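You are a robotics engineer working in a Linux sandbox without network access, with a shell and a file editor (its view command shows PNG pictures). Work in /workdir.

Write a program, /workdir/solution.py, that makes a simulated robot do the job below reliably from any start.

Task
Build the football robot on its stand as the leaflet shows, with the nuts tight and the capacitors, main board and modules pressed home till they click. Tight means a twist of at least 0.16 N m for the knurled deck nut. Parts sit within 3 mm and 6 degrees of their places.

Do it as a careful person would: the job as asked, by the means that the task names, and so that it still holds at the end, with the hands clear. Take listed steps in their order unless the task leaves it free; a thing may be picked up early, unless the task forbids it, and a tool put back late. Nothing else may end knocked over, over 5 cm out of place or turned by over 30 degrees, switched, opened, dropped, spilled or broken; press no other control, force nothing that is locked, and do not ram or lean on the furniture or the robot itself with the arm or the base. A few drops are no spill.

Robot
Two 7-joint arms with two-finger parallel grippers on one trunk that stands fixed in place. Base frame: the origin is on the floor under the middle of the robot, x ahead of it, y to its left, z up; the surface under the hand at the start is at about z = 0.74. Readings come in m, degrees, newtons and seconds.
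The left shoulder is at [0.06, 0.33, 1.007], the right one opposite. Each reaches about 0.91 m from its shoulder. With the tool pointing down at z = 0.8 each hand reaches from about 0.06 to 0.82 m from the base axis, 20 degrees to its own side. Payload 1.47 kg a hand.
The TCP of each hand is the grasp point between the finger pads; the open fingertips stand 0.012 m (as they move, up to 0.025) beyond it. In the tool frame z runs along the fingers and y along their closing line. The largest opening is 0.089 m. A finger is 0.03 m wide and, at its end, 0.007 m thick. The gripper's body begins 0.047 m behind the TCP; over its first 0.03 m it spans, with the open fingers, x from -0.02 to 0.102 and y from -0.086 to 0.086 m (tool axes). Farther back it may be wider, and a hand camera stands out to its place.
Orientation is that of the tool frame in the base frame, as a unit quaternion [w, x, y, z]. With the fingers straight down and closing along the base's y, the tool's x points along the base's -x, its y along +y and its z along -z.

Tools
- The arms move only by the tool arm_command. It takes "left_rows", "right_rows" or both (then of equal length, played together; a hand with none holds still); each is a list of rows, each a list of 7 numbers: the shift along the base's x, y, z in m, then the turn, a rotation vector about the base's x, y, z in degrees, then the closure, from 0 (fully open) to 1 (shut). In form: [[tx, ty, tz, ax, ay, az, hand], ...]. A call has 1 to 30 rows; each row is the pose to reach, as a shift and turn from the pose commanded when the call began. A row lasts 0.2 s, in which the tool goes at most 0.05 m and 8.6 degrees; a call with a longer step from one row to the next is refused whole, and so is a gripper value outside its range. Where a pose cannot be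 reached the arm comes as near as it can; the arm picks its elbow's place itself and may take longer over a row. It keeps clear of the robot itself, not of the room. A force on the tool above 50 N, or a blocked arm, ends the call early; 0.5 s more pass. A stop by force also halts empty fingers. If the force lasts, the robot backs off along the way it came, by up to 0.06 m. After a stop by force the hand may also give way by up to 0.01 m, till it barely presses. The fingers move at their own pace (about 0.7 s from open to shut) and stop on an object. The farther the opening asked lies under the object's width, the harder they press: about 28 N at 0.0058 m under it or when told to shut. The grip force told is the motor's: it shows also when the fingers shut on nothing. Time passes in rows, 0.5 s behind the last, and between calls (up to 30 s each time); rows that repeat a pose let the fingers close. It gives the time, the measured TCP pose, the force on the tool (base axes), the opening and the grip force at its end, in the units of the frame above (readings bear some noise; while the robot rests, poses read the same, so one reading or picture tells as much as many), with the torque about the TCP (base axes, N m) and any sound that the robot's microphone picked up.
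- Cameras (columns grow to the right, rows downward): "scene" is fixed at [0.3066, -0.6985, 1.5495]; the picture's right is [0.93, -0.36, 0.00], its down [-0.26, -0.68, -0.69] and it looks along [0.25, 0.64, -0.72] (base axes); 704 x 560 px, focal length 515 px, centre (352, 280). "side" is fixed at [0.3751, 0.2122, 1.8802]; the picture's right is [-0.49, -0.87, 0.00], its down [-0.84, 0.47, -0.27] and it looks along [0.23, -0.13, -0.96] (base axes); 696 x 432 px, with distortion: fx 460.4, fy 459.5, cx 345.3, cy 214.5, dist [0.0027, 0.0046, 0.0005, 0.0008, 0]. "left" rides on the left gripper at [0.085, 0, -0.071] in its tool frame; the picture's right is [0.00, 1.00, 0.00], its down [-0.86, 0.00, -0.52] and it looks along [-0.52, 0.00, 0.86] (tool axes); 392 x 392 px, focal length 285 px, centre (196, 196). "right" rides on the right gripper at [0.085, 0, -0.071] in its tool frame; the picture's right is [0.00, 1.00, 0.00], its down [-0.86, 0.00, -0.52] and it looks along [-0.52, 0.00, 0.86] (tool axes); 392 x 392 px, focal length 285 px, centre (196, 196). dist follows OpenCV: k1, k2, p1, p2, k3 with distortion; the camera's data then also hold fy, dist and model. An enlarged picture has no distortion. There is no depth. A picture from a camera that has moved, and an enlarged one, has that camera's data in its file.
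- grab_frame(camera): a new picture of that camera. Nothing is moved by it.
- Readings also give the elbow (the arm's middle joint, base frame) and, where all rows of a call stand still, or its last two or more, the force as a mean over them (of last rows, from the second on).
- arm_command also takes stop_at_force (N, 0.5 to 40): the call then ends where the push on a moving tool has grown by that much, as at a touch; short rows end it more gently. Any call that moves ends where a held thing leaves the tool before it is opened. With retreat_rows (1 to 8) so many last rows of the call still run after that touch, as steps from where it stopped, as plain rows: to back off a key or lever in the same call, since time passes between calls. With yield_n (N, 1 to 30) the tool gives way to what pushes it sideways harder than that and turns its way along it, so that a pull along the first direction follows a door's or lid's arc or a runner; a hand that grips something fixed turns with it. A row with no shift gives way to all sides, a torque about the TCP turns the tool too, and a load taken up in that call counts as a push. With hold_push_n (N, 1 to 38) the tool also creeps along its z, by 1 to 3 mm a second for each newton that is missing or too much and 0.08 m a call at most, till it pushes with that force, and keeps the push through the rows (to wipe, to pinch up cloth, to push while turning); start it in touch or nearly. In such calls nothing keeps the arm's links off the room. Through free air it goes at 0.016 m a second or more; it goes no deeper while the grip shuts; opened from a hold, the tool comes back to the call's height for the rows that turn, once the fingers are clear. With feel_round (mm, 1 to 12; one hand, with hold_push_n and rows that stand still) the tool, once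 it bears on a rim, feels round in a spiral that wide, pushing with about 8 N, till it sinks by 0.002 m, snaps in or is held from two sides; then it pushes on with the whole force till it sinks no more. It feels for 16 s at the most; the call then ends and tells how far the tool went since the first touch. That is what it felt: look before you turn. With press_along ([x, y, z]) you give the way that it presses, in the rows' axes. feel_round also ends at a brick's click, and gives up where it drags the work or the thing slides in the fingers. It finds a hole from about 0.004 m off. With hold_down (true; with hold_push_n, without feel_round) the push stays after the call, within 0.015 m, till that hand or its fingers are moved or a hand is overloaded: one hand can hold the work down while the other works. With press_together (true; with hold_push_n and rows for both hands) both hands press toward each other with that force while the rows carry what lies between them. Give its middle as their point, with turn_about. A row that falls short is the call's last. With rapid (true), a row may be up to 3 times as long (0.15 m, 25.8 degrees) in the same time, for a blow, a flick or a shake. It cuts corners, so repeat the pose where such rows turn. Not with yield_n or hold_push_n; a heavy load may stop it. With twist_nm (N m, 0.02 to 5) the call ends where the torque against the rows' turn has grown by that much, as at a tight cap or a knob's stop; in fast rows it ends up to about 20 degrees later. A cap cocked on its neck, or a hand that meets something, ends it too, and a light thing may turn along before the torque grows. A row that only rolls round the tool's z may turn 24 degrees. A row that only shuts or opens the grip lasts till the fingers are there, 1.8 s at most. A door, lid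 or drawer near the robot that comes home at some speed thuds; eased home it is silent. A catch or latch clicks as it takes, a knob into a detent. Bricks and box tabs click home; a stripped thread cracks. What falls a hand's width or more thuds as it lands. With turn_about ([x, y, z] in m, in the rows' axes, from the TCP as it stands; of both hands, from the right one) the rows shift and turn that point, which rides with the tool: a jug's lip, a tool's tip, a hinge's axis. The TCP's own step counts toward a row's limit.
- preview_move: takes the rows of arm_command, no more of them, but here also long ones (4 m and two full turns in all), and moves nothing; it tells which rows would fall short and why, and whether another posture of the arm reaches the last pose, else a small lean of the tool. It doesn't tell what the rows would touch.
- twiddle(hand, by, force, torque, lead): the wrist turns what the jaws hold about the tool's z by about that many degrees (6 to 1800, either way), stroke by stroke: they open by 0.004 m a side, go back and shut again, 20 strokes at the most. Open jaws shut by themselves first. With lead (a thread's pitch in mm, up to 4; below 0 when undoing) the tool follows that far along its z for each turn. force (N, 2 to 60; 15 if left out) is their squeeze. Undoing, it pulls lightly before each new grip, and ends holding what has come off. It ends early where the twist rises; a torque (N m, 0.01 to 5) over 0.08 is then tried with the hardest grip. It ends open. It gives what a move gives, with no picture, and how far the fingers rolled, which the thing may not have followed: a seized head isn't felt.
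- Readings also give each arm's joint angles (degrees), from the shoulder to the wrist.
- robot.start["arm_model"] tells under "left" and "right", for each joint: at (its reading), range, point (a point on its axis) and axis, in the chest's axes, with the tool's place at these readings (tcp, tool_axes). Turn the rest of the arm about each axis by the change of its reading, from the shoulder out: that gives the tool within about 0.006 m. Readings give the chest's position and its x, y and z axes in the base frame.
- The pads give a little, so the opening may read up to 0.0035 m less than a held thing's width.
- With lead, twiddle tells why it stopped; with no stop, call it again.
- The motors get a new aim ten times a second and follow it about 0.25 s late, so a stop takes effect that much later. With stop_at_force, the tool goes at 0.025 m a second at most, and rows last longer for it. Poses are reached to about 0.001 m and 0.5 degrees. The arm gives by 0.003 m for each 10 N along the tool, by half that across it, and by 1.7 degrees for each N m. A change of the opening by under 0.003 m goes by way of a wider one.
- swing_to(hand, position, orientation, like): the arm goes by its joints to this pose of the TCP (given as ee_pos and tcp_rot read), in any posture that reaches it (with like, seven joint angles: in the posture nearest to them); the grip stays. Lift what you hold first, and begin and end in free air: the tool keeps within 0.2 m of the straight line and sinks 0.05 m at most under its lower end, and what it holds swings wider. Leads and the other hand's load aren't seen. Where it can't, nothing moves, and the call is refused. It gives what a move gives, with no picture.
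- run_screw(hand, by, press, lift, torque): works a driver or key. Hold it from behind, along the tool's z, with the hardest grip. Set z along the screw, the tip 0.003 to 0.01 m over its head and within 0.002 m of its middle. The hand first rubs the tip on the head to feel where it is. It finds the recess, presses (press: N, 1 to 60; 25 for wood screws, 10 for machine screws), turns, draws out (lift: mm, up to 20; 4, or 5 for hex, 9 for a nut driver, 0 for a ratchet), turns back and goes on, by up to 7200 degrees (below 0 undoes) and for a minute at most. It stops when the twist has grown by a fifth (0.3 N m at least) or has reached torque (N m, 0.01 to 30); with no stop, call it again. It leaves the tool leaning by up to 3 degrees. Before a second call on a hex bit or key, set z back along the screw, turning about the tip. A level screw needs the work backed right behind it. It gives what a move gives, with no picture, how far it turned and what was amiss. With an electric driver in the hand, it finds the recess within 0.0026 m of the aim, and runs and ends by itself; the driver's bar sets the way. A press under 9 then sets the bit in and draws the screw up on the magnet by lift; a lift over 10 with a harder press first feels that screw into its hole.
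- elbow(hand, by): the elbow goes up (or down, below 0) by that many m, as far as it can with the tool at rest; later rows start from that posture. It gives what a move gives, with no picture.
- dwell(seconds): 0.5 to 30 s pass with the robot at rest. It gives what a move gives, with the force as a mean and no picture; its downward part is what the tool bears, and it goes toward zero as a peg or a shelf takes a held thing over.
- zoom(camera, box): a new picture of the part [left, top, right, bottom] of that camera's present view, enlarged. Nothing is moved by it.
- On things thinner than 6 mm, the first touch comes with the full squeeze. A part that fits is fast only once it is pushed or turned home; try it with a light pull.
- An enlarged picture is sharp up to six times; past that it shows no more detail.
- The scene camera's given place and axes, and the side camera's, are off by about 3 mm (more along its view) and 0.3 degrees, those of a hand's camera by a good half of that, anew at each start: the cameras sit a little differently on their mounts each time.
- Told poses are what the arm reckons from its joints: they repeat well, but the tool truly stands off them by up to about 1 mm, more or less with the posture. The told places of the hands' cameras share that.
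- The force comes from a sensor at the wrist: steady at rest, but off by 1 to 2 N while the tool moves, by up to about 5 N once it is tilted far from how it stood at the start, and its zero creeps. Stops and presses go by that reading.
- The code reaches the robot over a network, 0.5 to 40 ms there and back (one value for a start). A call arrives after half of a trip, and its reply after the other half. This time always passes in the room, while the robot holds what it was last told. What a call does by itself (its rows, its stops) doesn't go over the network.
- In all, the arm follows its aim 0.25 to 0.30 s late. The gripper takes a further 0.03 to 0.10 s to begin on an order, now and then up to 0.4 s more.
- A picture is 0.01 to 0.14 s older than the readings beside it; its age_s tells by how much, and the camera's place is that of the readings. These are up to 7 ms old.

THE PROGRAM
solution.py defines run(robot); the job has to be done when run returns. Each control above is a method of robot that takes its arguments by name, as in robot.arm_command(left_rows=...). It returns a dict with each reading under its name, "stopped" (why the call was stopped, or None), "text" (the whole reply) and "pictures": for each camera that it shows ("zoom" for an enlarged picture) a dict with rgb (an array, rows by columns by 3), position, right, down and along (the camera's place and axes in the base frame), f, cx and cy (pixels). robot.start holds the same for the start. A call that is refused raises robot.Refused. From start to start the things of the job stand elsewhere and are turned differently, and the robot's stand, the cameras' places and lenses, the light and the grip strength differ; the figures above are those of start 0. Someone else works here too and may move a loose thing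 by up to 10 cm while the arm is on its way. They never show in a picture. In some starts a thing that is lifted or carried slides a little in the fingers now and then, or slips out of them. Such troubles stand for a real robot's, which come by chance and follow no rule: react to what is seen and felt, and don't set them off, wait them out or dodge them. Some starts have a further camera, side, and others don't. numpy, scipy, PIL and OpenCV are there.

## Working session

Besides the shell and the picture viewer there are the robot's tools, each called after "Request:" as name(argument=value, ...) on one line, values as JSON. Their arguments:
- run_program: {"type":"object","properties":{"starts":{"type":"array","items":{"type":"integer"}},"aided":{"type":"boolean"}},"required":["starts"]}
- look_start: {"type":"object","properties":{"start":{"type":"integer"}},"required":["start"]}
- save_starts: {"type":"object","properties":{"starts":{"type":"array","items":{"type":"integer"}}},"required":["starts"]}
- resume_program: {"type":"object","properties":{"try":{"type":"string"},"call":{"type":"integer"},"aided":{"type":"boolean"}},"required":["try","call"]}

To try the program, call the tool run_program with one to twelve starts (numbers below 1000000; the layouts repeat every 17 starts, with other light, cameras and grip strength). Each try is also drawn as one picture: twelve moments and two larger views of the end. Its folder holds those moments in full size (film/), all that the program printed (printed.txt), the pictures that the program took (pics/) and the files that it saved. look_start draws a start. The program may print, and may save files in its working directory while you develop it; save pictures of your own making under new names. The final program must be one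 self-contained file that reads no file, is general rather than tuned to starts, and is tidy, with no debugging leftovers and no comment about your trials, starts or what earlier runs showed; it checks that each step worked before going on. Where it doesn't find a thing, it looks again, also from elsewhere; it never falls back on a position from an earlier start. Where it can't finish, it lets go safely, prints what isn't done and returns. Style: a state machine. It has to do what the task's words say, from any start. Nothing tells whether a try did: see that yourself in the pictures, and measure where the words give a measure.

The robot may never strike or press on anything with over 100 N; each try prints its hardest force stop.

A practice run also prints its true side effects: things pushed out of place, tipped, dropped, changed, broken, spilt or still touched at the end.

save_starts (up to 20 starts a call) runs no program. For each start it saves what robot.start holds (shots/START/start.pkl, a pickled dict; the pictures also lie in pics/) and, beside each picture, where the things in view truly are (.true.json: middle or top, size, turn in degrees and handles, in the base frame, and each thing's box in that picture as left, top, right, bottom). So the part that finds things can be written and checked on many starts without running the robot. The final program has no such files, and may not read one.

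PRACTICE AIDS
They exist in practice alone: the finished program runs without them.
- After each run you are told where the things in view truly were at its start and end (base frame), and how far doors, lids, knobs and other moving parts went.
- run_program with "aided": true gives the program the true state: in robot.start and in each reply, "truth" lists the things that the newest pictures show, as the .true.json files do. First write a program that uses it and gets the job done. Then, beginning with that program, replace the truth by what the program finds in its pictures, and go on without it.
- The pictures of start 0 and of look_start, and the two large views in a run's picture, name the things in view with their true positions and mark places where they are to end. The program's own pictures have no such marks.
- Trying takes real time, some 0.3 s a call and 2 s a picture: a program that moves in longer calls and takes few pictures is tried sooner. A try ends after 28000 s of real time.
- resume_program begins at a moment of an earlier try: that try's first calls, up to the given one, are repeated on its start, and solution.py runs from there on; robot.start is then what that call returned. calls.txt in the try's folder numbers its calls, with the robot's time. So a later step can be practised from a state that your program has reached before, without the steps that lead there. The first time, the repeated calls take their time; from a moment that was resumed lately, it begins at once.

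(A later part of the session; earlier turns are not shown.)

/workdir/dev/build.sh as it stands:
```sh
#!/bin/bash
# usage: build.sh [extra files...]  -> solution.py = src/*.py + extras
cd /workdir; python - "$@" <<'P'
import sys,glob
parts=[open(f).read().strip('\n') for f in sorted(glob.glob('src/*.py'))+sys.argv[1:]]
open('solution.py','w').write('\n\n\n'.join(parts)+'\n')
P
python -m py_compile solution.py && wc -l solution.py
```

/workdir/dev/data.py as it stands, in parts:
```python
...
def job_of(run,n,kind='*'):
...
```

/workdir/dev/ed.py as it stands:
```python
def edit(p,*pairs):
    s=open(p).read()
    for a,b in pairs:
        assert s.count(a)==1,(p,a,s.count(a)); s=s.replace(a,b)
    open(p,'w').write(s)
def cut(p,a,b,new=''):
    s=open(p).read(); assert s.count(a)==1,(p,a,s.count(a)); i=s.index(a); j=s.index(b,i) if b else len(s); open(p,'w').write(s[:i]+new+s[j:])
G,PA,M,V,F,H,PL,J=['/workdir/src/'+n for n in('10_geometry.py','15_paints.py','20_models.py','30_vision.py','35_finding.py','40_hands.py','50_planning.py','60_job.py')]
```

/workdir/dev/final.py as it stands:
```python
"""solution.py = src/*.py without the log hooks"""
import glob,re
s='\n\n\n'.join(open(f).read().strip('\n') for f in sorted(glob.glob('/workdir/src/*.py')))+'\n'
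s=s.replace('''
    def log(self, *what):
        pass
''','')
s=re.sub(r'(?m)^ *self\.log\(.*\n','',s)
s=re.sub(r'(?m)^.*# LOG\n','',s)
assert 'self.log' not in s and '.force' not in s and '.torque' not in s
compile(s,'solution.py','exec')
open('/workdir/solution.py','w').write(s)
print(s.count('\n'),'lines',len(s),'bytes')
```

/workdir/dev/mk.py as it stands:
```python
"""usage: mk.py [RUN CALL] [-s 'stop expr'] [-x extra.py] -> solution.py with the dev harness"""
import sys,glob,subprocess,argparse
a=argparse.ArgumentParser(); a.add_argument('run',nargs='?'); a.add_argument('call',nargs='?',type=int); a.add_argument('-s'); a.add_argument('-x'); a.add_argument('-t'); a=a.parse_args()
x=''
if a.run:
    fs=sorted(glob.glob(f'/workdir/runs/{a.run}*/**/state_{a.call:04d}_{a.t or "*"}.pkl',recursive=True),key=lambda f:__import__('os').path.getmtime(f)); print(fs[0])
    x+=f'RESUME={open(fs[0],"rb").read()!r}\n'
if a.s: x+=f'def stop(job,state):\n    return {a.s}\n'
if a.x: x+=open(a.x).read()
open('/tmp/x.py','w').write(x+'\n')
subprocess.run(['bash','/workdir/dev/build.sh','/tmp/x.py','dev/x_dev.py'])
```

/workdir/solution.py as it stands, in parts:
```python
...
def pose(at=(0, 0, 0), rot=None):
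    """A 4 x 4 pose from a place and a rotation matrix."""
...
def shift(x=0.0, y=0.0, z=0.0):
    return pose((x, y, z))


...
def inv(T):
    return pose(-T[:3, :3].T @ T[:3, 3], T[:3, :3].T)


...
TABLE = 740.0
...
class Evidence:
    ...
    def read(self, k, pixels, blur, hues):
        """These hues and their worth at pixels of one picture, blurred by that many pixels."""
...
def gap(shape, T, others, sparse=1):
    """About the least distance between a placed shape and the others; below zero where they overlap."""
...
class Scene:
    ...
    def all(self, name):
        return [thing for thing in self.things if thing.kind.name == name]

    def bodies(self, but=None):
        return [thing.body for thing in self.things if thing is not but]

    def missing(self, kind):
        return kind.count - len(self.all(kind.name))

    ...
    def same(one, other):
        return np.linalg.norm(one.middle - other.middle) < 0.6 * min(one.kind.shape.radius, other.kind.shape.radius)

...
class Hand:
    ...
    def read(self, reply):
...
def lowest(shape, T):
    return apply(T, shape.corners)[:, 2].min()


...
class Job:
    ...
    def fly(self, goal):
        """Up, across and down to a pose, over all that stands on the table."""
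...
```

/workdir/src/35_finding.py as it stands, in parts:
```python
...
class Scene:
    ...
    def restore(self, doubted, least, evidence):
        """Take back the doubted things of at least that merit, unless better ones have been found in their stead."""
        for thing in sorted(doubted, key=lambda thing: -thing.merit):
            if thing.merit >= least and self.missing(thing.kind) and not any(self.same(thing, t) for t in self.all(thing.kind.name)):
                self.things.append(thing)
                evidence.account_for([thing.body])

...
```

```bash
cd /workdir; python - <<'EOF'
exec(open('/workdir/dev/ed.py').read())
edit(F,('''            if thing.merit >= least and self.missing(thing.kind) and not any(self.same(thing, t) for t in self.all(thing.kind.name)):
''','''            found_anew = any(self.same(thing, other) for other in self.all(thing.kind.name))
            if thing.merit >= least and self.missing(thing.kind) and not found_anew:
'''))
EOF
python dev/final.py; awk 'length>130' solution.py; cat dev/x_dev.py; cat dev/short.sh
cat > /tmp/t47.py <<'EOF'
exec(open('/workdir/dev/data.py').read())
job,d=job_of('027_start47',512,'STAGE')
hand=job.hand; rec=[]
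def play(poses,**o):
    rec.extend(poses); hand.pose=poses[-1]; return True
hand.play=play
print(hand.pose[:3,3])
job.fly(shift(z=28)@job.way.goal@inv(job.held))
sh=job.thing.kind.shape
for T in rec: print(T[:3,3], round(gap(sh,T@job.held,job.scene.bodies(job.thing))), round(lowest(sh,T@job.held)-TABLE))
EOF
python /tmp/t47.py
```

```text
2151 lines 111287 bytes
def run(robot):
    import pickle, time, os, json, re, traceback
    np.set_printoptions(precision=2,suppress=True,linewidth=200)
    RESUME=globals().get('RESUME'); spent={}; cams={}; out_file=open('log.txt','w')
    def say(*a): print(*a,file=out_file,flush=True)
    class Spy:
        Refused=robot.Refused; n=0; start=dict(robot.start); last=robot.start
        def __getattr__(s,name):
            def f(**k):
                s.n+=1
                t=time.time(); r=getattr(robot,name)(**k); spent[name]=spent.get(name,0)+time.time()-t
                if name=='swing_to': say('      ! swing',s.n,k['hand'],r[k['hand']+'_joint angles'])
                if 'left_ee_pos' in r: s.last=r
                s.truth=r.get('truth') or s.truth
                for l in r['text'].split('\n'):
                    if l.startswith('heard') or (l.startswith('stopped') and 'as much as was asked' not in l): say('      !',s.n,l[:230])
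                return r
            return f
    spy=Spy(); spy.truth=[]
    if RESUME:
        d=pickle.loads(RESUME); spy.start=d['start']; spy.n=d['n']
    job=Job(spy); state=State.CALIBRATE
    def dump(state):
        sc=job.scene; w=job.way
        d=dict(n=spy.n,state=state.name,start={k:v for k,v in spy.start.items() if k not in('pictures','truth')},last={k:v for k,v in spy.last.items() if k not in('pictures','truth')},
            things=[(t.kind.name,t.pose,t.borne,t.merit,t.seated and STEPS.index(t.seated)+1) for t in sc.things],thing=sc.things.index(job.thing) if job.thing in sc.things else None,
            cameras=[h.camera for h in job.hands],shunned=[(h and job.hands.index(h),T) for h,T in job.shunned],visits={(s and STEPS.index(s)+1,t.name):c for (s,t),c in job.visits.items()},closure=[h.closure for h in job.hands],heard=[h.heard for h in job.hands],hand=job.hands.index(job.hand),held=job.held,
            way=w and (job.hands.index(w.hand),(w.grip.tool,w.grip.width,w.grip.flaw,w.grip.final),w.opening,w.goal,w.final),step=job.step and STEPS.index(job.step),
            extra={k:v for k,v in vars(job).items() if isinstance(v,(int,float,bool,np.ndarray,np.bool_)) and k!='held'})
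        pickle.dump(d,open(f'state_{spy.n:04d}_{state.name}.pkl','wb'))
    if RESUME:
        sc=job.scene; sc.things=[Thing(KINDS[n],T,b,m,STEPS[k-1] if k else None) for n,T,b,m,k in d['things']]; job.thing=None if d['thing'] is None else sc.things[d['thing']]
        for h,m,c,he in zip(job.hands,d.get('cameras') or [HAND_CAMERA@m for m in d['mounts']],d['closure'],d['heard']): h.camera=m; h.closure=c; h.read(d["last"]); h.aim=h.pose; h.heard=he
        job.hand=job.hands[d['hand']]; job.held=d['held']; spy.last=d['last']; vars(job).update(d['extra'])
        if d['way']: a,g,o,goal,fin=d['way']; job.way=Plan(job.hands[a],Grip(*g),o,goal,fin)
        job.shunned=[(None if h is None else job.hands[h],T) for h,T in d.get('shunned',[])]; job.visits.update({(STEPS[s-1] if s else None,State[t]):c for (s,t),c in d.get('visits',{}).items()})
        state=State[d['state']]
    TN={'drive':'drive unit','solenoid':'kicker solenoid','dribbler':'dribbler head','sleeve':'spacer sleeve','deck':'deck plate','battery':'battery pack','capacitor':'kicker capacitor','nut':'knurled deck nut','board':'main board'}
    def vs_truth(kind,T):
        c=apply(T,kind.shape.middle); tt=[t for t in spy.truth if t['name']==TN.get(kind.name)]
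        if not tt: return ''
        t=min(tt,key=lambda t:np.linalg.norm(np.array(t['centre'])*1000-c))
        return f"[truth-est {(np.array(t['centre'])*1000-c).round(1)} tilt {t['tilt']}/{angle(T[:3,2],Z):.0f} yaw {t['yaw']}/{heading(T[:3,0]):.0f}]"
    def save(tag,p,shape,T):
        im=np.ascontiguousarray(p.rgb[...,::-1]); o=Outline(p,shape,T,[t.body for t in job.scene.things if t.kind.shape is not shape and not (shape is CHASSIS and t.kind.name=='chassis')])
        if len(o.index):
            for q,s in zip(p.project(o.locate(T)[0])[0],o.signed): cv2.circle(im,tuple(int(round(x*8)) for x in q),7,(0,255,0) if s else (255,0,255),-1,cv2.LINE_AA,3)
        cv2.imwrite(f'v_{spy.n:04d}_{tag}.jpg',im,[cv2.IMWRITE_JPEG_QUALITY,85])
    def log(tag,*what):
        out=[]
        for w in what:
            if isinstance(w,tuple) and isinstance(w[0],Picture): save(tag,*w)
            elif isinstance(w,Picture): save(tag,w,*job.thing.body)
            elif isinstance(w,Thing): out.append(vs_truth(w.kind,w.pose))
            elif isinstance(w,Exception): out.append(str(w)[:200] if isinstance(w,(Trouble,robot.Refused)) else 'BUG '+traceback.format_exc())
            elif isinstance(w,(float,np.floating)): out.append(f'{w:.2f}')
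            elif isinstance(w,str): out.append(' '.join(l for l in w.split('\n') if not re.match(r'(left|right)[_ ](ee|tcp|wrist|mean|open|finger|joint|elbow)|chest|time:|stopped|heard',l)))
            else: out.append(str(w))
        say('    ',spy.n,tag,*out)
    job.log=log
    def spy_pic(h):
        take=h.picture
        def picture(box=None):
            p=take(box); cv2.imwrite(f'p_{spy.n:04d}.jpg',p.rgb[...,::-1],[cv2.IMWRITE_JPEG_QUALITY,96,cv2.IMWRITE_JPEG_SAMPLING_FACTOR,cv2.IMWRITE_JPEG_SAMPLING_FACTOR_444])
            cams[spy.n]=dict(hand=h.name,tool=h.tool_in(p),camera=p.pose,f=p.f,centre=p.centre,opening=h.opening,truth=spy.truth); return p
        h.picture=picture
    for h in job.hands: spy_pic(h)
    t0=time.time()
    if 'before' in globals(): state=before(job,state,spy) or state
    while state is not State.DONE:
        dump(state)
        if 'stop' in globals() and stop(job,state): break
        say(spy.n,state.name,job.step.name if job.step else '',f't{time.time()-t0:.0f} r{spy.last["time"]:.0f} tangle {job.hands[0].tangle:.0f} {job.hands[1].tangle:.0f}')
        was=state; state=job.advance(state)
        if was is State.SURVEY: say('   ',' '.join(f'{t.kind.name} {t.merit:.2f}' for t in job.scene.things),'MISSING',[k.name for k in KINDS.values() if job.scene.missing(k)])
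        if was is State.CALIBRATE: say('   ',[offset(h.camera,HAND_CAMERA)[:3] for h in job.hands])
        if was is State.INSPECT and job.thing: say(f'    {job.thing.middle.round(0)} merit {job.thing.merit:.2f} borne {job.thing.borne:.2f}',vs_truth(job.thing.kind,job.thing.pose))
        if was is State.PLAN and state is State.PICK:
            w=job.way; say('   ',w.hand.name,f'w{w.grip.width} lean {angle((job.thing.pose@w.grip.tool)[:3,2],-Z):.0f}>{angle((w.goal@w.grip.tool)[:3,2],-Z):.0f} tilt {angle(job.thing.pose[:3,2],Z):.0f}>{angle(w.goal[:3,2],Z):.0f} open {w.opening:.0f} final {w.final} goal {w.goal[:3,3].round(0)}')
        if was is State.REVIEW: say('    chassis',job.chassis.pose[:3,3],heading(job.chassis.pose[:3,0]))
    pickle.dump(cams,open('cams.pkl','wb'))
    print('calls',spy.n,'real',round(time.time()-t0),{k:round(v) for k,v in spent.items()},'cpu',round(time.process_time()),'left',len(job.steps))
grep -v -E " (held|over|hover|grip) [0-9-]" /workdir/runs/$1/log.txt | cut -c1-${2:-200} | awk '!/CHOOSE|PLAN |PICK|INSERT|VERIFY|PRESS/'
[557.9  73.6 888.3]
[557.9   73.6  899.81] 7 84
[557.9   73.6  922.82] 14 107
[557.9   73.6  934.32] 18 119
[557.9   73.6  934.32] 18 119
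[557.1   90.81 934.32] 28 119
[555.51 125.22 934.32] 18 119
[553.92 159.63 934.31] 23 119
[552.33 194.04 934.31] 50 119
[551.94 202.65 919.23] 50 104
[551.14 219.85 889.06] 50 74
[550.74 228.46 873.97] 45 59
[549.15 262.87 869.88] 41 55
[547.56 297.28 865.79] 37 50
[545.97 331.69 861.69] 33 46
[544.38 366.11 860.29] 42 45
[542.79 400.52 860.28] 42 45
[541.2  434.93 860.28] 50 45
[540.41 452.14 860.28] 50 45
[540.41 452.14 860.28] 50 45
[540.41 452.14 843.28] 50 28
[540.41 452.14 843.28] 50 28
```

```bash
cd /workdir; cp solution.py /tmp/final_b.py; rm -rf /tmp/src_v8; cp -r src /tmp/src_v8; python dev/mk.py; tail -3 solution.py | cut -c1-100; df -h /workdir | tail -1; free -m | head -2
```

```text
2256 solution.py
        if was is State.REVIEW: say('    chassis',job.chassis.pose[:3,3],heading(job.chassis.pose[:3
    pickle.dump(cams,open('cams.pkl','wb'))
    print('calls',spy.n,'real',round(time.time()-t0),{k:round(v) for k,v in spent.items()},'cpu',rou
/dev/vda        252G  5.5G   76G   7% /
               total        used        free      shared  buff/cache   available
Mem:            3984         404        3450          13         397        3580
```

Request:
run_program(starts=[52,53,54,55,56,58,65,67])

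```text
start 52: the program ran to its end; ended at 2162 s after 1002 calls; force stops 0; side effects: none; picture: runs/033_start52/film.png
truly, at the start (base frame, m): drive unit middle [0.311, 0.337, 0.759], turned -121.0 degrees; drive unit middle [0.344, 0.287, 0.759], turned 81.0 degrees; drive unit middle [0.318, -0.1, 0.759], turned -152.0 degrees; drive unit middle [0.311, 0.071, 0.759], turned -122.0 degrees; kicker solenoid middle [0.441, -0.409, 0.754], turned 27.0 degrees; dribbler head middle [0.479, -0.296, 0.767], turned -107.0 degrees; spacer sleeve middle [0.588, -0.258, 0.778], turned -77.0 degrees; spacer sleeve middle [0.6, -0.312, 0.778], turned -77.0 degrees; spacer sleeve middle [0.612, -0.365, 0.778], turned -77.0 degrees; deck plate middle [0.594, 0.121, 0.747], turned -136.0 degrees; battery pack middle [0.749, -0.459, 0.757], turned 16.0 degrees; kicker capacitor middle [0.342, -0.17, 0.765], turned 176.0 degrees; kicker capacitor middle [0.688, -0.579, 0.765], turned 49.0 degrees; knurled deck nut middle [0.694, -0.224, 0.747], turned 83.0 degrees; knurled deck nut middle [0.75, -0.401, 0.747], turned -133.0 degrees; knurled deck nut middle [0.368, -0.499, 0.747], turned 43.0 degrees
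truly, at the end (base frame, m): drive unit middle [0.504, -0.041, 0.792], turned 118.0 degrees; drive unit middle [0.499, -0.155, 0.792], turned -123.0 degrees; drive unit middle [0.582, -0.148, 0.792], turned -47.0 degrees; drive unit middle [0.585, -0.056, 0.792], turned 42.0 degrees; kicker solenoid middle [0.508, -0.099, 0.782], turned -93.0 degrees; dribbler head middle [0.476, -0.097, 0.795], turned -93.0 degrees; spacer sleeve middle [0.561, -0.101, 0.797], turned 37.0 degrees; spacer sleeve middle [0.542, -0.177, 0.797], turned -133.0 degrees; spacer sleeve middle [0.549, -0.025, 0.797], turned 12.0 degrees; deck plate middle [0.545, -0.101, 0.833], turned -93.0 degrees; battery pack middle [0.604, -0.104, 0.823], turned -93.0 degrees; kicker capacitor middle [0.536, -0.134, 0.793], turned 91.0 degrees; kicker capacitor middle [0.539, -0.066, 0.793], turned 12.0 degrees; knurled deck nut middle [0.56, -0.101, 0.836], turned -107.0 degrees; knurled deck nut middle [0.542, -0.176, 0.836], turned 139.0 degrees; knurled deck nut middle [0.549, -0.025, 0.836], turned -135.0 degrees
calls 1002 real 2894 {'arm_command': 1878, 'grab_frame': 2, 'zoom': 181, 'elbow': 8, 'swing_to': 7} cpu 369 left 0

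start 53: the program ran to its end; ended at 2422 s after 1100 calls; force stops 0; side effects: none; picture: runs/033_start53/film.png
truly, at the start (base frame, m): drive unit middle [0.398, 0.517, 0.763], turned 121.0 degrees; drive unit middle [0.437, 0.041, 0.763], turned 147.0 degrees; drive unit middle [0.432, 0.399, 0.766], turned -178.0 degrees; drive unit middle [0.417, 0.185, 0.759], turned -49.0 degrees; kicker solenoid middle [0.47, -0.131, 0.754], turned 117.0 degrees; dribbler head middle [0.439, -0.421, 0.767], turned -71.0 degrees; spacer sleeve middle [0.643, -0.135, 0.778], turned -91.0 degrees; spacer sleeve middle [0.642, -0.19, 0.778], turned -91.0 degrees; spacer sleeve middle [0.641, -0.245, 0.778], turned -91.0 degrees; deck plate middle [0.619, 0.255, 0.747], turned -99.0 degrees; battery pack middle [0.816, -0.232, 0.795], turned -68.0 degrees; kicker capacitor middle [0.562, -0.103, 0.765], turned -70.0 degrees; kicker capacitor middle [0.489, -0.424, 0.765], turned 163.0 degrees; knurled deck nut middle [0.566, -0.464, 0.747], turned 30.0 degrees; knurled deck nut middle [0.715, -0.364, 0.747], turned 5.0 degrees; knurled deck nut middle [0.577, -0.297, 0.747], turned -165.0 degrees
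truly, at the end (base frame, m): drive unit middle [0.551, 0.107, 0.792], turned 120.0 degrees; drive unit middle [0.632, 0.003, 0.792], turned -45.0 degrees; drive unit middle [0.633, 0.095, 0.792], turned 43.0 degrees; drive unit middle [0.55, -0.007, 0.792], turned -122.0 degrees; kicker solenoid middle [0.557, 0.049, 0.782], turned -91.0 degrees; dribbler head middle [0.525, 0.051, 0.795], turned -91.0 degrees; spacer sleeve middle [0.61, 0.049, 0.797], turned 8.0 degrees; spacer sleeve middle [0.593, -0.027, 0.797], turned 129.0 degrees; spacer sleeve middle [0.596, 0.125, 0.797], turned -68.0 degrees; deck plate middle [0.594, 0.048, 0.833], turned -91.0 degrees; battery pack middle [0.653, 0.047, 0.823], turned -91.0 degrees; kicker capacitor middle [0.586, 0.015, 0.793], turned -135.0 degrees; kicker capacitor middle [0.587, 0.083, 0.793], turned -4.0 degrees; knurled deck nut middle [0.596, 0.125, 0.836], turned -147.0 degrees; knurled deck nut middle [0.593, -0.027, 0.836], turned -169.0 degrees; knurled deck nut middle [0.61, 0.049, 0.836], turned -96.0 degrees
align: stopped in row 23 (right hand): the held thing left the tool; the commanded pose is now the measured one
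stage: stopped in row 23 (right hand): the held thing left the tool; the commanded pose is now the measured one
align: stopped in row 12 (right hand): the held thing left the tool; the commanded pose is now the measured one
calls 1100 real 3107 {'arm_command': 2115, 'grab_frame': 3, 'zoom': 206, 'swing_to': 8, 'elbow': 6} cpu 342 left 0

start 54: the program ran to its end; ended at 2325 s after 1082 calls; force stops 0; side effects: none; picture: runs/033_start54/film.png
truly, at the start (base frame, m): drive unit middle [0.337, 0.267, 0.759], turned -91.0 degrees; drive unit middle [0.539, 0.473, 0.759], turned 102.0 degrees; drive unit middle [0.315, 0.49, 0.759], turned -167.0 degrees; drive unit middle [0.398, 0.027, 0.759], turned 8.0 degrees; kicker solenoid middle [0.425, -0.24, 0.754], turned -133.0 degrees; dribbler head middle [0.447, -0.548, 0.767], turned -123.0 degrees; spacer sleeve middle [0.64, -0.23, 0.778], turned -90.0 degrees; spacer sleeve middle [0.64, -0.285, 0.778], turned -90.0 degrees; spacer sleeve middle [0.64, -0.34, 0.778], turned -90.0 degrees; deck plate middle [0.605, 0.153, 0.747], turned 89.0 degrees; battery pack middle [0.557, -0.466, 0.795], turned 30.0 degrees; kicker capacitor middle [0.403, -0.162, 0.765], turned 87.0 degrees; kicker capacitor middle [0.461, -0.436, 0.765], turned -81.0 degrees; knurled deck nut middle [0.506, -0.336, 0.747], turned -13.0 degrees; knurled deck nut middle [0.666, -0.001, 0.747], turned -56.0 degrees; knurled deck nut middle [0.665, -0.097, 0.747], turned 103.0 degrees
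truly, at the end (base frame, m): drive unit middle [0.582, -0.005, 0.792], turned 45.0 degrees; drive unit middle [0.5, -0.108, 0.792], turned -121.0 degrees; drive unit middle [0.5, 0.006, 0.792], turned 121.0 degrees; drive unit middle [0.582, -0.097, 0.792], turned -44.0 degrees; kicker solenoid middle [0.507, -0.051, 0.782], turned -90.0 degrees; dribbler head middle [0.475, -0.051, 0.795], turned -89.0 degrees; spacer sleeve middle [0.56, -0.051, 0.797], turned 164.0 degrees; spacer sleeve middle [0.544, -0.127, 0.797], turned -140.0 degrees; spacer sleeve middle [0.544, 0.025, 0.797], turned 177.0 degrees; deck plate middle [0.543, -0.052, 0.833], turned -90.0 degrees; battery pack middle [0.604, -0.051, 0.823], turned -90.0 degrees; kicker capacitor middle [0.536, -0.085, 0.793], turned 68.0 degrees; kicker capacitor middle [0.536, -0.017, 0.793], turned -118.0 degrees; knurled deck nut middle [0.544, 0.025, 0.836], turned 21.0 degrees; knurled deck nut middle [0.559, -0.051, 0.836], turned 5.0 degrees; knurled deck nut middle [0.544, -0.127, 0.836], turned -118.0 degrees
align: stopped in row 8 (right hand): the held thing left the tool; the commanded pose is now the measured one
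calls 1082 real 3059 {'arm_command': 2011, 'grab_frame': 3, 'zoom': 197, 'swing_to': 15, 'elbow': 8} cpu 386 left 0

start 55: the program ran to its end; ended at 2210 s after 1061 calls; force stops 0; side effects: none; picture: runs/033_start55/film.png
truly, at the start (base frame, m): drive unit middle [0.578, 0.446, 0.759], turned 3.0 degrees; drive unit middle [0.382, 0.342, 0.759], turned 96.0 degrees; drive unit middle [0.452, -0.006, 0.77], turned 136.0 degrees; drive unit middle [0.551, 0.211, 0.759], turned -80.0 degrees; kicker solenoid middle [0.485, -0.214, 0.754], turned 121.0 degrees; dribbler head middle [0.472, -0.311, 0.767], turned -20.0 degrees; spacer sleeve middle [0.698, -0.218, 0.778], turned -90.0 degrees; spacer sleeve middle [0.698, -0.273, 0.778], turned -90.0 degrees; spacer sleeve middle [0.697, -0.328, 0.778], turned -90.0 degrees; deck plate middle [0.71, 0.209, 0.747], turned 75.0 degrees; battery pack middle [0.609, -0.349, 0.795], turned -60.0 degrees; kicker capacitor middle [0.388, -0.308, 0.765], turned -76.0 degrees; kicker capacitor middle [0.436, -0.509, 0.765], turned 47.0 degrees; knurled deck nut middle [0.376, -0.14, 0.747], turned 134.0 degrees; knurled deck nut middle [0.639, -0.223, 0.747], turned -12.0 degrees; knurled deck nut middle [0.826, -0.449, 0.747], turned 71.0 degrees
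truly, at the end (base frame, m): drive unit middle [0.551, 0.008, 0.792], turned 121.0 degrees; drive unit middle [0.553, -0.106, 0.792], turned -121.0 degrees; drive unit middle [0.634, -0.095, 0.792], turned -44.0 degrees; kicker solenoid middle [0.559, -0.049, 0.782], turned -90.0 degrees; dribbler head middle [0.526, -0.049, 0.795], turned 91.0 degrees; spacer sleeve middle [0.611, -0.049, 0.797], turned -99.0 degrees; spacer sleeve middle [0.596, -0.125, 0.797], turned -114.0 degrees; spacer sleeve middle [0.596, 0.027, 0.797], turned -127.0 degrees; deck plate middle [0.594, -0.049, 0.833], turned -90.0 degrees; battery pack middle [0.654, -0.049, 0.823], turned -90.0 degrees; kicker capacitor middle [0.588, -0.083, 0.793], turned -35.0 degrees; kicker capacitor middle [0.588, -0.015, 0.793], turned -177.0 degrees; knurled deck nut middle [0.595, 0.027, 0.836], turned 137.0 degrees; knurled deck nut middle [0.611, -0.049, 0.836], turned -67.0 degrees; knurled deck nut middle [0.596, -0.125, 0.836], turned -13.0 degrees; main board middle [0.558, -0.049, 0.845], turned -90.0 degrees
calls 1061 real 2998 {'arm_command': 2051, 'grab_frame': 2, 'zoom': 187, 'elbow': 7} cpu 323 left 0

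start 56: the program ran to its end; ended at 1909 s after 924 calls; force stops 0; side effects: none; picture: runs/033_start56/film.png
truly, at the start (base frame, m): drive unit middle [0.462, 0.369, 0.759], turned -96.0 degrees; drive unit middle [0.362, 0.21, 0.759], turned -62.0 degrees; drive unit middle [0.398, 0.151, 0.776], turned -180.0 degrees; drive unit middle [0.342, 0.039, 0.763], turned 150.0 degrees; kicker solenoid middle [0.365, -0.115, 0.754], turned -82.0 degrees; dribbler head middle [0.373, -0.524, 0.767], turned 60.0 degrees; spacer sleeve middle [0.605, -0.26, 0.778], turned -87.0 degrees; spacer sleeve middle [0.608, -0.315, 0.778], turned -87.0 degrees; spacer sleeve middle [0.61, -0.37, 0.778], turned -87.0 degrees; deck plate middle [0.626, 0.153, 0.747], turned -91.0 degrees; battery pack middle [0.622, -0.583, 0.795], turned -6.0 degrees; kicker capacitor middle [0.449, -0.433, 0.765], turned -130.0 degrees; kicker capacitor middle [0.414, -0.34, 0.765], turned 178.0 degrees; knurled deck nut middle [0.492, -0.483, 0.747], turned -20.0 degrees; knurled deck nut middle [0.522, -0.302, 0.747], turned 142.0 degrees; knurled deck nut middle [0.428, -0.389, 0.747], turned -91.0 degrees
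truly, at the end (base frame, m): drive unit middle [0.502, -0.043, 0.792], turned 120.0 degrees; drive unit middle [0.5, -0.157, 0.792], turned -123.0 degrees; drive unit middle [0.582, -0.148, 0.792], turned -45.0 degrees; drive unit middle [0.584, -0.056, 0.792], turned 43.0 degrees; kicker solenoid middle [0.508, -0.1, 0.782], turned -91.0 degrees; dribbler head middle [0.475, -0.099, 0.795], turned 89.0 degrees; spacer sleeve middle [0.56, -0.101, 0.797], turned 168.0 degrees; spacer sleeve middle [0.544, -0.177, 0.797], turned -114.0 degrees; spacer sleeve middle [0.547, -0.025, 0.797], turned -166.0 degrees; deck plate middle [0.544, -0.102, 0.833], turned -92.0 degrees; battery pack middle [0.604, -0.102, 0.823], turned -91.0 degrees; kicker capacitor middle [0.538, -0.067, 0.793], turned -92.0 degrees; kicker capacitor middle [0.536, -0.135, 0.793], turned -118.0 degrees; knurled deck nut middle [0.547, -0.025, 0.836], turned -108.0 degrees; knurled deck nut middle [0.56, -0.101, 0.836], turned 95.0 degrees; knurled deck nut middle [0.543, -0.177, 0.836], turned -10.0 degrees
calls 924 real 2741 {'arm_command': 1744, 'grab_frame': 2, 'zoom': 162, 'elbow': 5, 'swing_to': 2} cpu 352 left 0

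start 58: the program ran to its end; ended at 2197 s after 1044 calls; force stops 0; side effects: none; picture: runs/033_start58/film.png
truly, at the start (base frame, m): drive unit middle [0.36, 0.263, 0.759], turned 151.0 degrees; drive unit middle [0.44, 0.353, 0.765], turned -177.0 degrees; drive unit middle [0.475, 0.299, 0.776], turned -173.0 degrees; drive unit middle [0.56, -0.177, 0.759], turned -21.0 degrees; kicker solenoid middle [0.54, -0.268, 0.754], turned 22.0 degrees; dribbler head middle [0.44, 0.013, 0.767], turned 41.0 degrees; spacer sleeve middle [0.675, -0.137, 0.778], turned -100.0 degrees; spacer sleeve middle [0.666, -0.191, 0.778], turned -100.0 degrees; spacer sleeve middle [0.656, -0.245, 0.778], turned -100.0 degrees; deck plate middle [0.629, 0.235, 0.747], turned -86.0 degrees; battery pack middle [0.682, -0.499, 0.795], turned -164.0 degrees; kicker capacitor middle [0.845, -0.225, 0.765], turned 101.0 degrees; kicker capacitor middle [0.496, -0.374, 0.765], turned -174.0 degrees; knurled deck nut middle [0.434, -0.206, 0.747], turned 81.0 degrees; knurled deck nut middle [0.4, -0.071, 0.747], turned -153.0 degrees; knurled deck nut middle [0.432, -0.409, 0.747], turned -24.0 degrees
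truly, at the end (base frame, m): drive unit middle [0.553, 0.057, 0.792], turned 119.0 degrees; drive unit middle [0.55, -0.056, 0.792], turned -123.0 degrees; drive unit middle [0.631, -0.048, 0.792], turned -46.0 degrees; drive unit middle [0.634, 0.044, 0.792], turned 43.0 degrees; kicker solenoid middle [0.558, 0.0, 0.782], turned -92.0 degrees; dribbler head middle [0.526, 0.001, 0.795], turned 88.0 degrees; spacer sleeve middle [0.61, -0.001, 0.797], turned 112.0 degrees; spacer sleeve middle [0.592, -0.078, 0.797], turned -130.0 degrees; spacer sleeve middle [0.598, 0.075, 0.797], turned -79.0 degrees; deck plate middle [0.593, -0.001, 0.833], turned -92.0 degrees; battery pack middle [0.654, -0.004, 0.823], turned -92.0 degrees; kicker capacitor middle [0.586, -0.035, 0.793], turned -160.0 degrees; knurled deck nut middle [0.593, -0.077, 0.836], turned 173.0 degrees; knurled deck nut middle [0.61, -0.002, 0.836], turned 31.0 degrees; knurled deck nut middle [0.597, 0.075, 0.836], turned 80.0 degrees; main board middle [0.557, 0.0, 0.844], turned -92.0 degrees
align: stopped in row 23 (right hand): the held thing left the tool; the commanded pose is now the measured one
align: stopped in row 14 (right hand): the held thing left the tool; the commanded pose is now the measured one
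align: stopped in row 11 (right hand): the held thing left the tool; the commanded pose is now the measured one
calls 1044 real 2990 {'arm_command': 1980, 'grab_frame': 2, 'zoom': 175, 'swing_to': 6, 'elbow': 3} cpu 360 left 0

start 65: the program ran to its end; ended at 2091 s after 985 calls; force stops 0; side effects: none; picture: runs/033_start65/film.png
truly, at the start (base frame, m): drive unit middle [0.348, 0.308, 0.759], turned 90.0 degrees; drive unit middle [0.395, 0.379, 0.765], turned 177.0 degrees; drive unit middle [0.417, 0.202, 0.776], turned 177.0 degrees; drive unit middle [0.34, -0.097, 0.759], turned 172.0 degrees; kicker solenoid middle [0.703, -0.051, 0.754], turned -180.0 degrees; dribbler head middle [0.801, -0.323, 0.767], turned -73.0 degrees; spacer sleeve middle [0.598, -0.224, 0.778], turned -83.0 degrees; spacer sleeve middle [0.605, -0.279, 0.778], turned -83.0 degrees; spacer sleeve middle [0.612, -0.334, 0.778], turned -83.0 degrees; deck plate middle [0.6, 0.182, 0.747], turned -20.0 degrees; battery pack middle [0.462, -0.493, 0.795], turned -132.0 degrees; kicker capacitor middle [0.721, -0.457, 0.765], turned -87.0 degrees; kicker capacitor middle [0.71, -0.129, 0.765], turned 56.0 degrees; knurled deck nut middle [0.333, 0.068, 0.747], turned -47.0 degrees; knurled deck nut middle [0.505, -0.236, 0.747], turned 21.0 degrees; knurled deck nut middle [0.459, -0.212, 0.747], turned -170.0 degrees
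truly, at the end (base frame, m): drive unit middle [0.502, 0.007, 0.792], turned 120.0 degrees; drive unit middle [0.501, -0.107, 0.792], turned -122.0 degrees; drive unit middle [0.583, -0.097, 0.792], turned -45.0 degrees; drive unit middle [0.584, -0.005, 0.792], turned 43.0 degrees; kicker solenoid middle [0.509, -0.05, 0.782], turned -91.0 degrees; dribbler head middle [0.476, -0.05, 0.795], turned 89.0 degrees; spacer sleeve middle [0.561, -0.051, 0.797], turned -115.0 degrees; spacer sleeve middle [0.545, -0.126, 0.797], turned 63.0 degrees; spacer sleeve middle [0.547, 0.025, 0.797], turned 157.0 degrees; deck plate middle [0.545, -0.049, 0.833], turned -91.0 degrees; battery pack middle [0.605, -0.052, 0.823], turned -91.0 degrees; kicker capacitor middle [0.538, -0.016, 0.793], turned -161.0 degrees; kicker capacitor middle [0.537, -0.084, 0.793], turned 98.0 degrees; knurled deck nut middle [0.546, 0.025, 0.836], turned -153.0 degrees; knurled deck nut middle [0.545, -0.127, 0.836], turned -145.0 degrees; knurled deck nut middle [0.561, -0.051, 0.836], turned 103.0 degrees
pick: the capacitor has slipped out
align: stopped in row 11 (left hand): the held thing left the tool; the commanded pose is now the measured one
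pick: the nut has slipped out
calls 985 real 2763 {'arm_command': 1891, 'grab_frame': 2, 'zoom': 181, 'elbow': 4, 'swing_to': 3} cpu 281 left 0

start 67: the program ran to its end; ended at 2294 s after 1076 calls; force stops 0; side effects: none; picture: runs/033_start67/film.png
truly, at the start (base frame, m): drive unit middle [0.446, 0.332, 0.759], turned -82.0 degrees; drive unit middle [0.497, 0.496, 0.763], turned 66.0 degrees; drive unit middle [0.565, 0.564, 0.759], turned 2.0 degrees; drive unit middle [0.476, 0.065, 0.759], turned 82.0 degrees; kicker solenoid middle [0.608, -0.476, 0.754], turned -59.0 degrees; dribbler head middle [0.596, -0.154, 0.767], turned -120.0 degrees; spacer sleeve middle [0.742, -0.17, 0.778], turned -89.0 degrees; spacer sleeve middle [0.743, -0.225, 0.778], turned -89.0 degrees; spacer sleeve middle [0.743, -0.28, 0.778], turned -89.0 degrees; deck plate middle [0.701, 0.301, 0.747], turned -27.0 degrees; battery pack middle [0.66, -0.224, 0.795], turned -87.0 degrees; kicker capacitor middle [0.431, -0.118, 0.765], turned -10.0 degrees; kicker capacitor middle [0.476, -0.175, 0.765], turned 136.0 degrees; knurled deck nut middle [0.656, -0.284, 0.747], turned -45.0 degrees; knurled deck nut middle [0.482, -0.307, 0.747], turned -9.0 degrees; knurled deck nut middle [0.78, -0.1, 0.747], turned -99.0 degrees
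truly, at the end (base frame, m): drive unit middle [0.684, 0.046, 0.792], turned 45.0 degrees; drive unit middle [0.601, -0.058, 0.792], turned -122.0 degrees; drive unit middle [0.601, 0.056, 0.792], turned 122.0 degrees; drive unit middle [0.684, -0.046, 0.792], turned -44.0 degrees; kicker solenoid middle [0.607, 0.0, 0.782], turned -90.0 degrees; dribbler head middle [0.576, 0.0, 0.795], turned -90.0 degrees; spacer sleeve middle [0.66, 0.0, 0.797], turned -82.0 degrees; spacer sleeve middle [0.645, -0.077, 0.797], turned -67.0 degrees; spacer sleeve middle [0.646, 0.076, 0.797], turned -59.0 degrees; deck plate middle [0.644, 0.0, 0.833], turned -90.0 degrees; battery pack middle [0.704, 0.0, 0.823], turned -89.0 degrees; kicker capacitor middle [0.637, 0.034, 0.793], turned 17.0 degrees; kicker capacitor middle [0.637, -0.034, 0.793], turned 144.0 degrees; knurled deck nut middle [0.645, -0.076, 0.836], turned -72.0 degrees; knurled deck nut middle [0.645, 0.076, 0.836], turned -25.0 degrees; knurled deck nut middle [0.66, 0.0, 0.836], turned 10.0 degrees
align: stopped in row 10 (left hand): the held thing left the tool; the commanded pose is now the measured one
align: stopped in row 10 (left hand): the held thing left the tool; the commanded pose is now the measured one
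align: stopped in row 11 (right hand): the held thing left the tool; the commanded pose is now the measured one
calls 1076 real 2916 {'arm_command': 1968, 'grab_frame': 2, 'zoom': 185, 'elbow': 3, 'swing_to': 3} cpu 341 left 0
```

```bash
cd /workdir; cp /tmp/final_b.py solution.py; ls runs/033_start55 | grep -v -E "^(state|p_|v_)"; ls runs/033_start55/film; python - <<'EOF'
import cv2,glob,numpy as np
ims=[]
for r in sorted(glob.glob('/workdir/runs/033_start*')):
    f=sorted(glob.glob(r+'/p_*.jpg'))[-1]
    im=cv2.resize(cv2.imread(f),(400,400),interpolation=cv2.INTER_AREA); cv2.putText(im,r[-2:],(5,25),0,0.9,(0,0,255),2); ims.append(im)
cv2.imwrite('/tmp/m.png',np.vstack([np.hstack(ims[:4]),np.hstack(ims[4:])]))
EOF
for r in runs/033_start*; do echo $r; grep -c -E "heard.*(snap|click)" $r/log.txt; grep -E "trouble|thud|crack" $r/log.txt | cut -c1-170; done
```

```text
calls.txt
cams.pkl
film
film.png
log.txt
pics
printed.txt
solution.py
00_0s.png
01_47s.png
02_139s.png
03_212s.png
04_337s.png
05_480s.png
06_762s.png
07_1055s.png
08_1305s.png
09_1543s.png
10_1902s.png
11_2210s.png
runs/033_start52
13
runs/033_start53
14
     104 trouble stopped in row 23 (right hand): the held thing left the tool; the commanded pose is now the measured one
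     170 trouble stopped in row 23 (right hand): the held thing left the tool; the commanded pose is now the measured one
      ! 421 heard: thud
     421 trouble stopped in row 12 (right hand): the held thing left the tool; the commanded pose is now the measured one
runs/033_start54
13
     636 trouble stopped in row 8 (right hand): the held thing left the tool; the commanded pose is now the measured one
runs/033_start55
13
runs/033_start56
13
runs/033_start58
13
     63 trouble stopped in row 23 (right hand): the held thing left the tool; the commanded pose is now the measured one
     668 trouble stopped in row 14 (right hand): the held thing left the tool; the commanded pose is now the measured one
     798 trouble stopped in row 11 (right hand): the held thing left the tool; the commanded pose is now the measured one
runs/033_start65
13
     373 trouble the capacitor has slipped out
     522 trouble stopped in row 11 (left hand): the held thing left the tool; the commanded pose is now the measured one
     763 trouble the nut has slipped out
runs/033_start67
13
     261 trouble stopped in row 10 (left hand): the held thing left the tool; the commanded pose is now the measured one
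     557 trouble stopped in row 10 (left hand): the held thing left the tool; the commanded pose is now the measured one
      ! 637 heard: thud
     637 trouble stopped in row 11 (right hand): the held thing left the tool; the commanded pose is now the measured one
```

View /tmp/m.png

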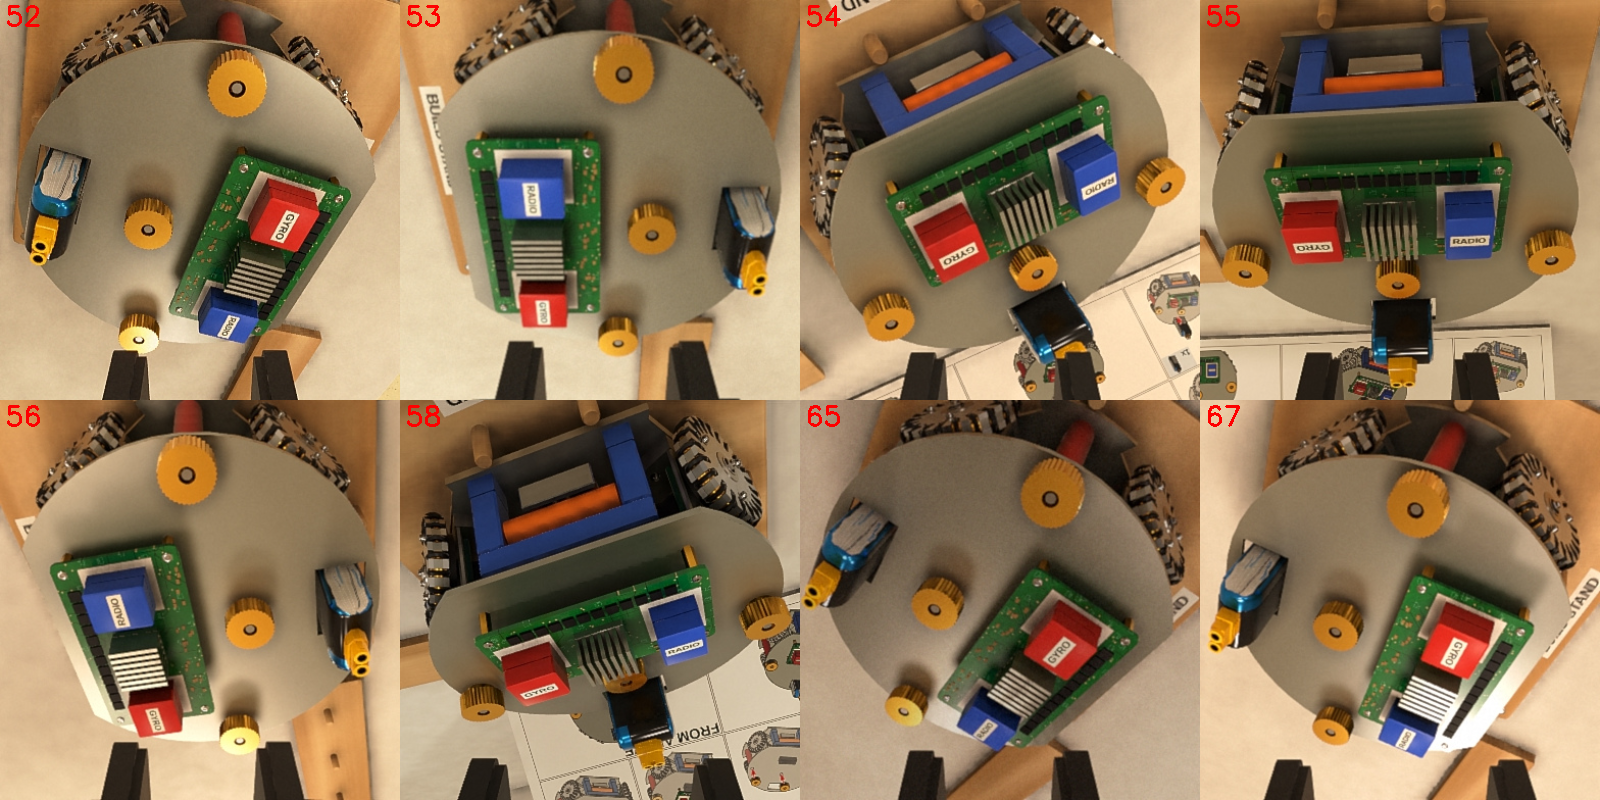

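```bash
cd /workdir; grep -E "heard" runs/033_start53/log.txt | cut -c1-160; echo; bash dev/short.sh 033_start53 170 | awk '$1>=395 && $1<=480 || $2>=395 && $2<=480'
```

```text
      ! 421 heard: thud
      ! 504 heard: snap
     504 down 0.90 [-0.37  0.07  0.9  -0.09 -0.08 -0.07] [-0.4  0.2 -0.4] True ['heard: snap'] [ 266. -234. 1199.]
     504 pressed 0.90 [-0.4  0.2 -0.4]  ['heard: snap']
      ! 534 heard: snap
     534 down 1.24 [-0.19  0.24  1.23 -0.09  0.24  0.1 ] [-0.2 -0.6  0.8] True ['heard: snap'] [ 286. -205. 1155.]
     534 pressed 1.24 [-0.2 -0.6  0.8]  ['heard: snap']
      ! 996 heard: snap
     996 down 0.85 [ 0.04 -0.2   0.85  0.04  0.05 -0.08] [ 0.8 -0.8 -1.7] True ['heard: snap'] [ 239.  300. 1243.]
     996 pressed 0.85 [ 0.8 -0.8 -1.7]  ['heard: snap']
      ! 1026 heard: snap
     1026 pressed 2.46 [-1.28 -0.11  7.69]  ['heard: snap']
      ! 1056 heard: snap
     1056 down 4.80 [-0.07  1.22  4.8  -0.02  0.07 -0.25] [ 0.8  1.5 -2.6] True ['heard: snap'] [ 282. -242. 1185.]
     1056 pressed 4.80 [ 0.8  1.5 -2.6]  ['heard: snap']

    [ 471. -132.  755.] merit 1.36 borne 0.38 
    [ 440. -422.  768.] merit 1.61 borne 0.63 
    [ 450. -150.  769.] merit 1.58 borne 0.63 
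    [432. 399. 767.] merit 1.56 borne 0.64 
    [ 450. -151.  770.] merit 1.57 borne 0.63 
    [ 448. -151.  769.] merit 1.47 borne 0.53 
    [ 451. -151.  769.] merit 1.56 borne 0.64 
     396 chassis 0.40 [-1.55  0.15 -0.04  0.    0.01 -0.18]
     400 down 0.51 [-0.16 -0.06  0.49 -0.06 -0.05  0.09] [ 0.3 -0.6 -0.1] True [] [ 237.  323. 1246.]
     403 sits drive 0.58 [-0.4   0.27 -0.08  0.14 -0.19  0.19]
403 INSPECT capacitor t1511 r1017 tangle 38 19
420 ALIGN capacitor t1543 r1059 tangle 31 38
      ! 421 heard: thud
      ! 421 stopped in row 12 (right hand): the held thing left the tool; the commanded pose is now the measured one
     421 trouble stopped in row 12 (right hand): the held thing left the tool; the commanded pose is now the measured one
421 RECOVER capacitor t1546 r1063 tangle 31 41
422 INSPECT capacitor t1546 r1064 tangle 31 41
436 INSPECT capacitor t1594 r1108 tangle 31 36
450 STAGE capacitor t1631 r1142 tangle 31 46
     453 staged [0.3 0.1 0.6] 0.00
455 INSPECT capacitor t1645 r1153 tangle 31 44
471 STAGE capacitor t1687 r1197 tangle 31 27
     474 staged [ 0.1 -0.1  0.4] 0.31
476 INSPECT capacitor t1703 r1211 tangle 31 42
```

```bash
cd /workdir; for r in runs/033_start*; do echo $r; awk '/ stroke /{last=$0} /VERIFY nut/{print last}' $r/log.txt | cut -c1-130; echo "  states: $(grep -E '^[0-9]+ (STAGE|SURVEY|RECOVER)' $r/log.txt | awk '{print $2"-"$3}' | sort | uniq -c | awk '{printf "%s:%s ",$2,$1}')"; grep " sits " $r/log.txt | awk '{print $3,$4}' | sort -k2 -n | head -2 | tr '\n' ' '; echo; done
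```

```text
runs/033_start52
     633 stroke 0.24 2214.64 [ 0.04  0.19 -0.23] [-0.2  0.3  0.4] -0.03 22.40
     721 stroke 0.24 2183.95 [ 0.06 -0.15  0.  ] [-0.6 -0.7  0.5] 0.01 22.40
     815 stroke 0.24 2222.72 [-0.08  0.31 -0.53] [-0.6 -0.2  1.2] 0.00 22.40
  states: STAGE-battery:2 STAGE-drive:5 SURVEY-solenoid:1 
solenoid 0.33 sleeve 0.46 
runs/033_start53
     752 stroke 0.24 2210.40 [-0.02 -0.01 -0.37] [-0.8  0.1  0.5] -0.16 22.30
     847 stroke 0.24 2223.33 [-0.14  0.14  0.26] [-0.3  0.6  0.8] -0.02 22.30
     965 stroke 0.24 2197.30 [-0.32 -0.34 -0.1 ] [ 0.6 -0.8 -1. ] 0.05 22.30
  states: RECOVER-capacitor:1 RECOVER-dribbler:1 RECOVER-drive:1 STAGE-capacitor:2 STAGE-drive:5 STAGE-nut:1 SURVEY-solenoid:1 
solenoid 0.33 solenoid 0.44 
runs/033_start54
     612 stroke 0.24 2199.97 [-0.22  0.07 -0.29] [-0.6 -0.1 -0.1] -0.01 22.30
     846 stroke 0.24 2198.61 [-0.01 -0.43 -0.03] [-0.8 -0.3 -0.8] -0.03 22.80
     943 stroke 0.24 2363.02 [ 0.1  -0.04 -0.31] [-1.   0.2 -0.7] -0.01 22.80
  states: RECOVER-nut:1 STAGE-drive:5 STAGE-nut:4 SURVEY-solenoid:1 
solenoid 0.35 solenoid 0.44 
runs/033_start55
     602 stroke 0.20 2576.62 [ 0.14  0.16 -0.63] [-0.1  0.7  0.9] 0.02 22.30
     729 stroke 0.20 2574.31 [-0.02  0.67  0.27] [-0.6  2.1  1.1] 0.01 22.30
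     923 stroke 0.20 2700.62 [ 0.11  0.01 -0.23] [ 1.  -1.2  0.8] -0.05 22.30
  states: STAGE-drive:4 STAGE-nut:1 SURVEY-nut:2 SURVEY-solenoid:1 
solenoid 0.40 sleeve 0.48 
runs/033_start56
     596 stroke 0.24 2225.10 [0.38 0.38 0.16] [-0.6 -0.1  0.1] -0.04 22.40
     687 stroke 0.24 2203.49 [0.08 0.04 0.31] [-0.7 -0.6  0.7] 0.01 22.40
     781 stroke 0.24 2225.11 [-0.02 -0.32 -0.74] [-0.9 -1.3  0.6] -0.01 22.40
  states: STAGE-drive:4 SURVEY-solenoid:1 
solenoid 0.34 sleeve 0.35 
runs/033_start58
     638 stroke 0.20 2581.43 [-0.11 -0.07 -0.64] [ 0.8  0.5 -0.2] 0.05 22.50
     772 stroke 0.20 2572.34 [-0.16  0.1  -0.29] [ 0.4 -0.5  0.5] -0.01 22.50
     905 stroke 0.20 2532.68 [0.22 0.71 0.37] [ 1.3 -0.3  1.3] -0.01 22.90
  states: RECOVER-nut:2 RECOVER-solenoid:1 STAGE-capacitor:1 STAGE-drive:3 SURVEY-solenoid:1 
solenoid 0.36 dribbler 0.51 
runs/033_start65
     645 stroke 0.24 2215.50 [-0.1   0.01 -0.58] [ 0.6  0.9 -0.1] -0.02 22.40
     736 stroke 0.24 2225.70 [ 0.27 -0.18  0.23] [-0.2 -0.1  0.1] -0.01 22.70
     851 stroke 0.24 2220.13 [-0.11 -0.01 -0.14] [-0.1 -1.   1.3] 0.01 22.40
  states: RECOVER-capacitor:1 RECOVER-deck:1 RECOVER-nut:1 STAGE-dribbler:1 STAGE-drive:3 SURVEY-solenoid:1 
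solenoid 0.33 solenoid 0.40 
runs/033_start67
     736 stroke 0.24 2226.98 [0.25 0.23 0.76] [ 0.1 -0.4  0.8] -0.06 22.40
     825 stroke 0.24 2202.79 [ 0.09 -0.04  0.89] [-1.1 -1.9  0.9] -0.05 22.40
     935 stroke 0.24 2223.48 [0.11 0.08 0.14] [ 0.4 -0.3  1. ] 0.03 22.70
  states: RECOVER-deck:1 RECOVER-drive:1 RECOVER-nut:1 STAGE-drive:5 STAGE-nut:2 SURVEY-solenoid:1 
solenoid 0.36 solenoid 0.40 
```

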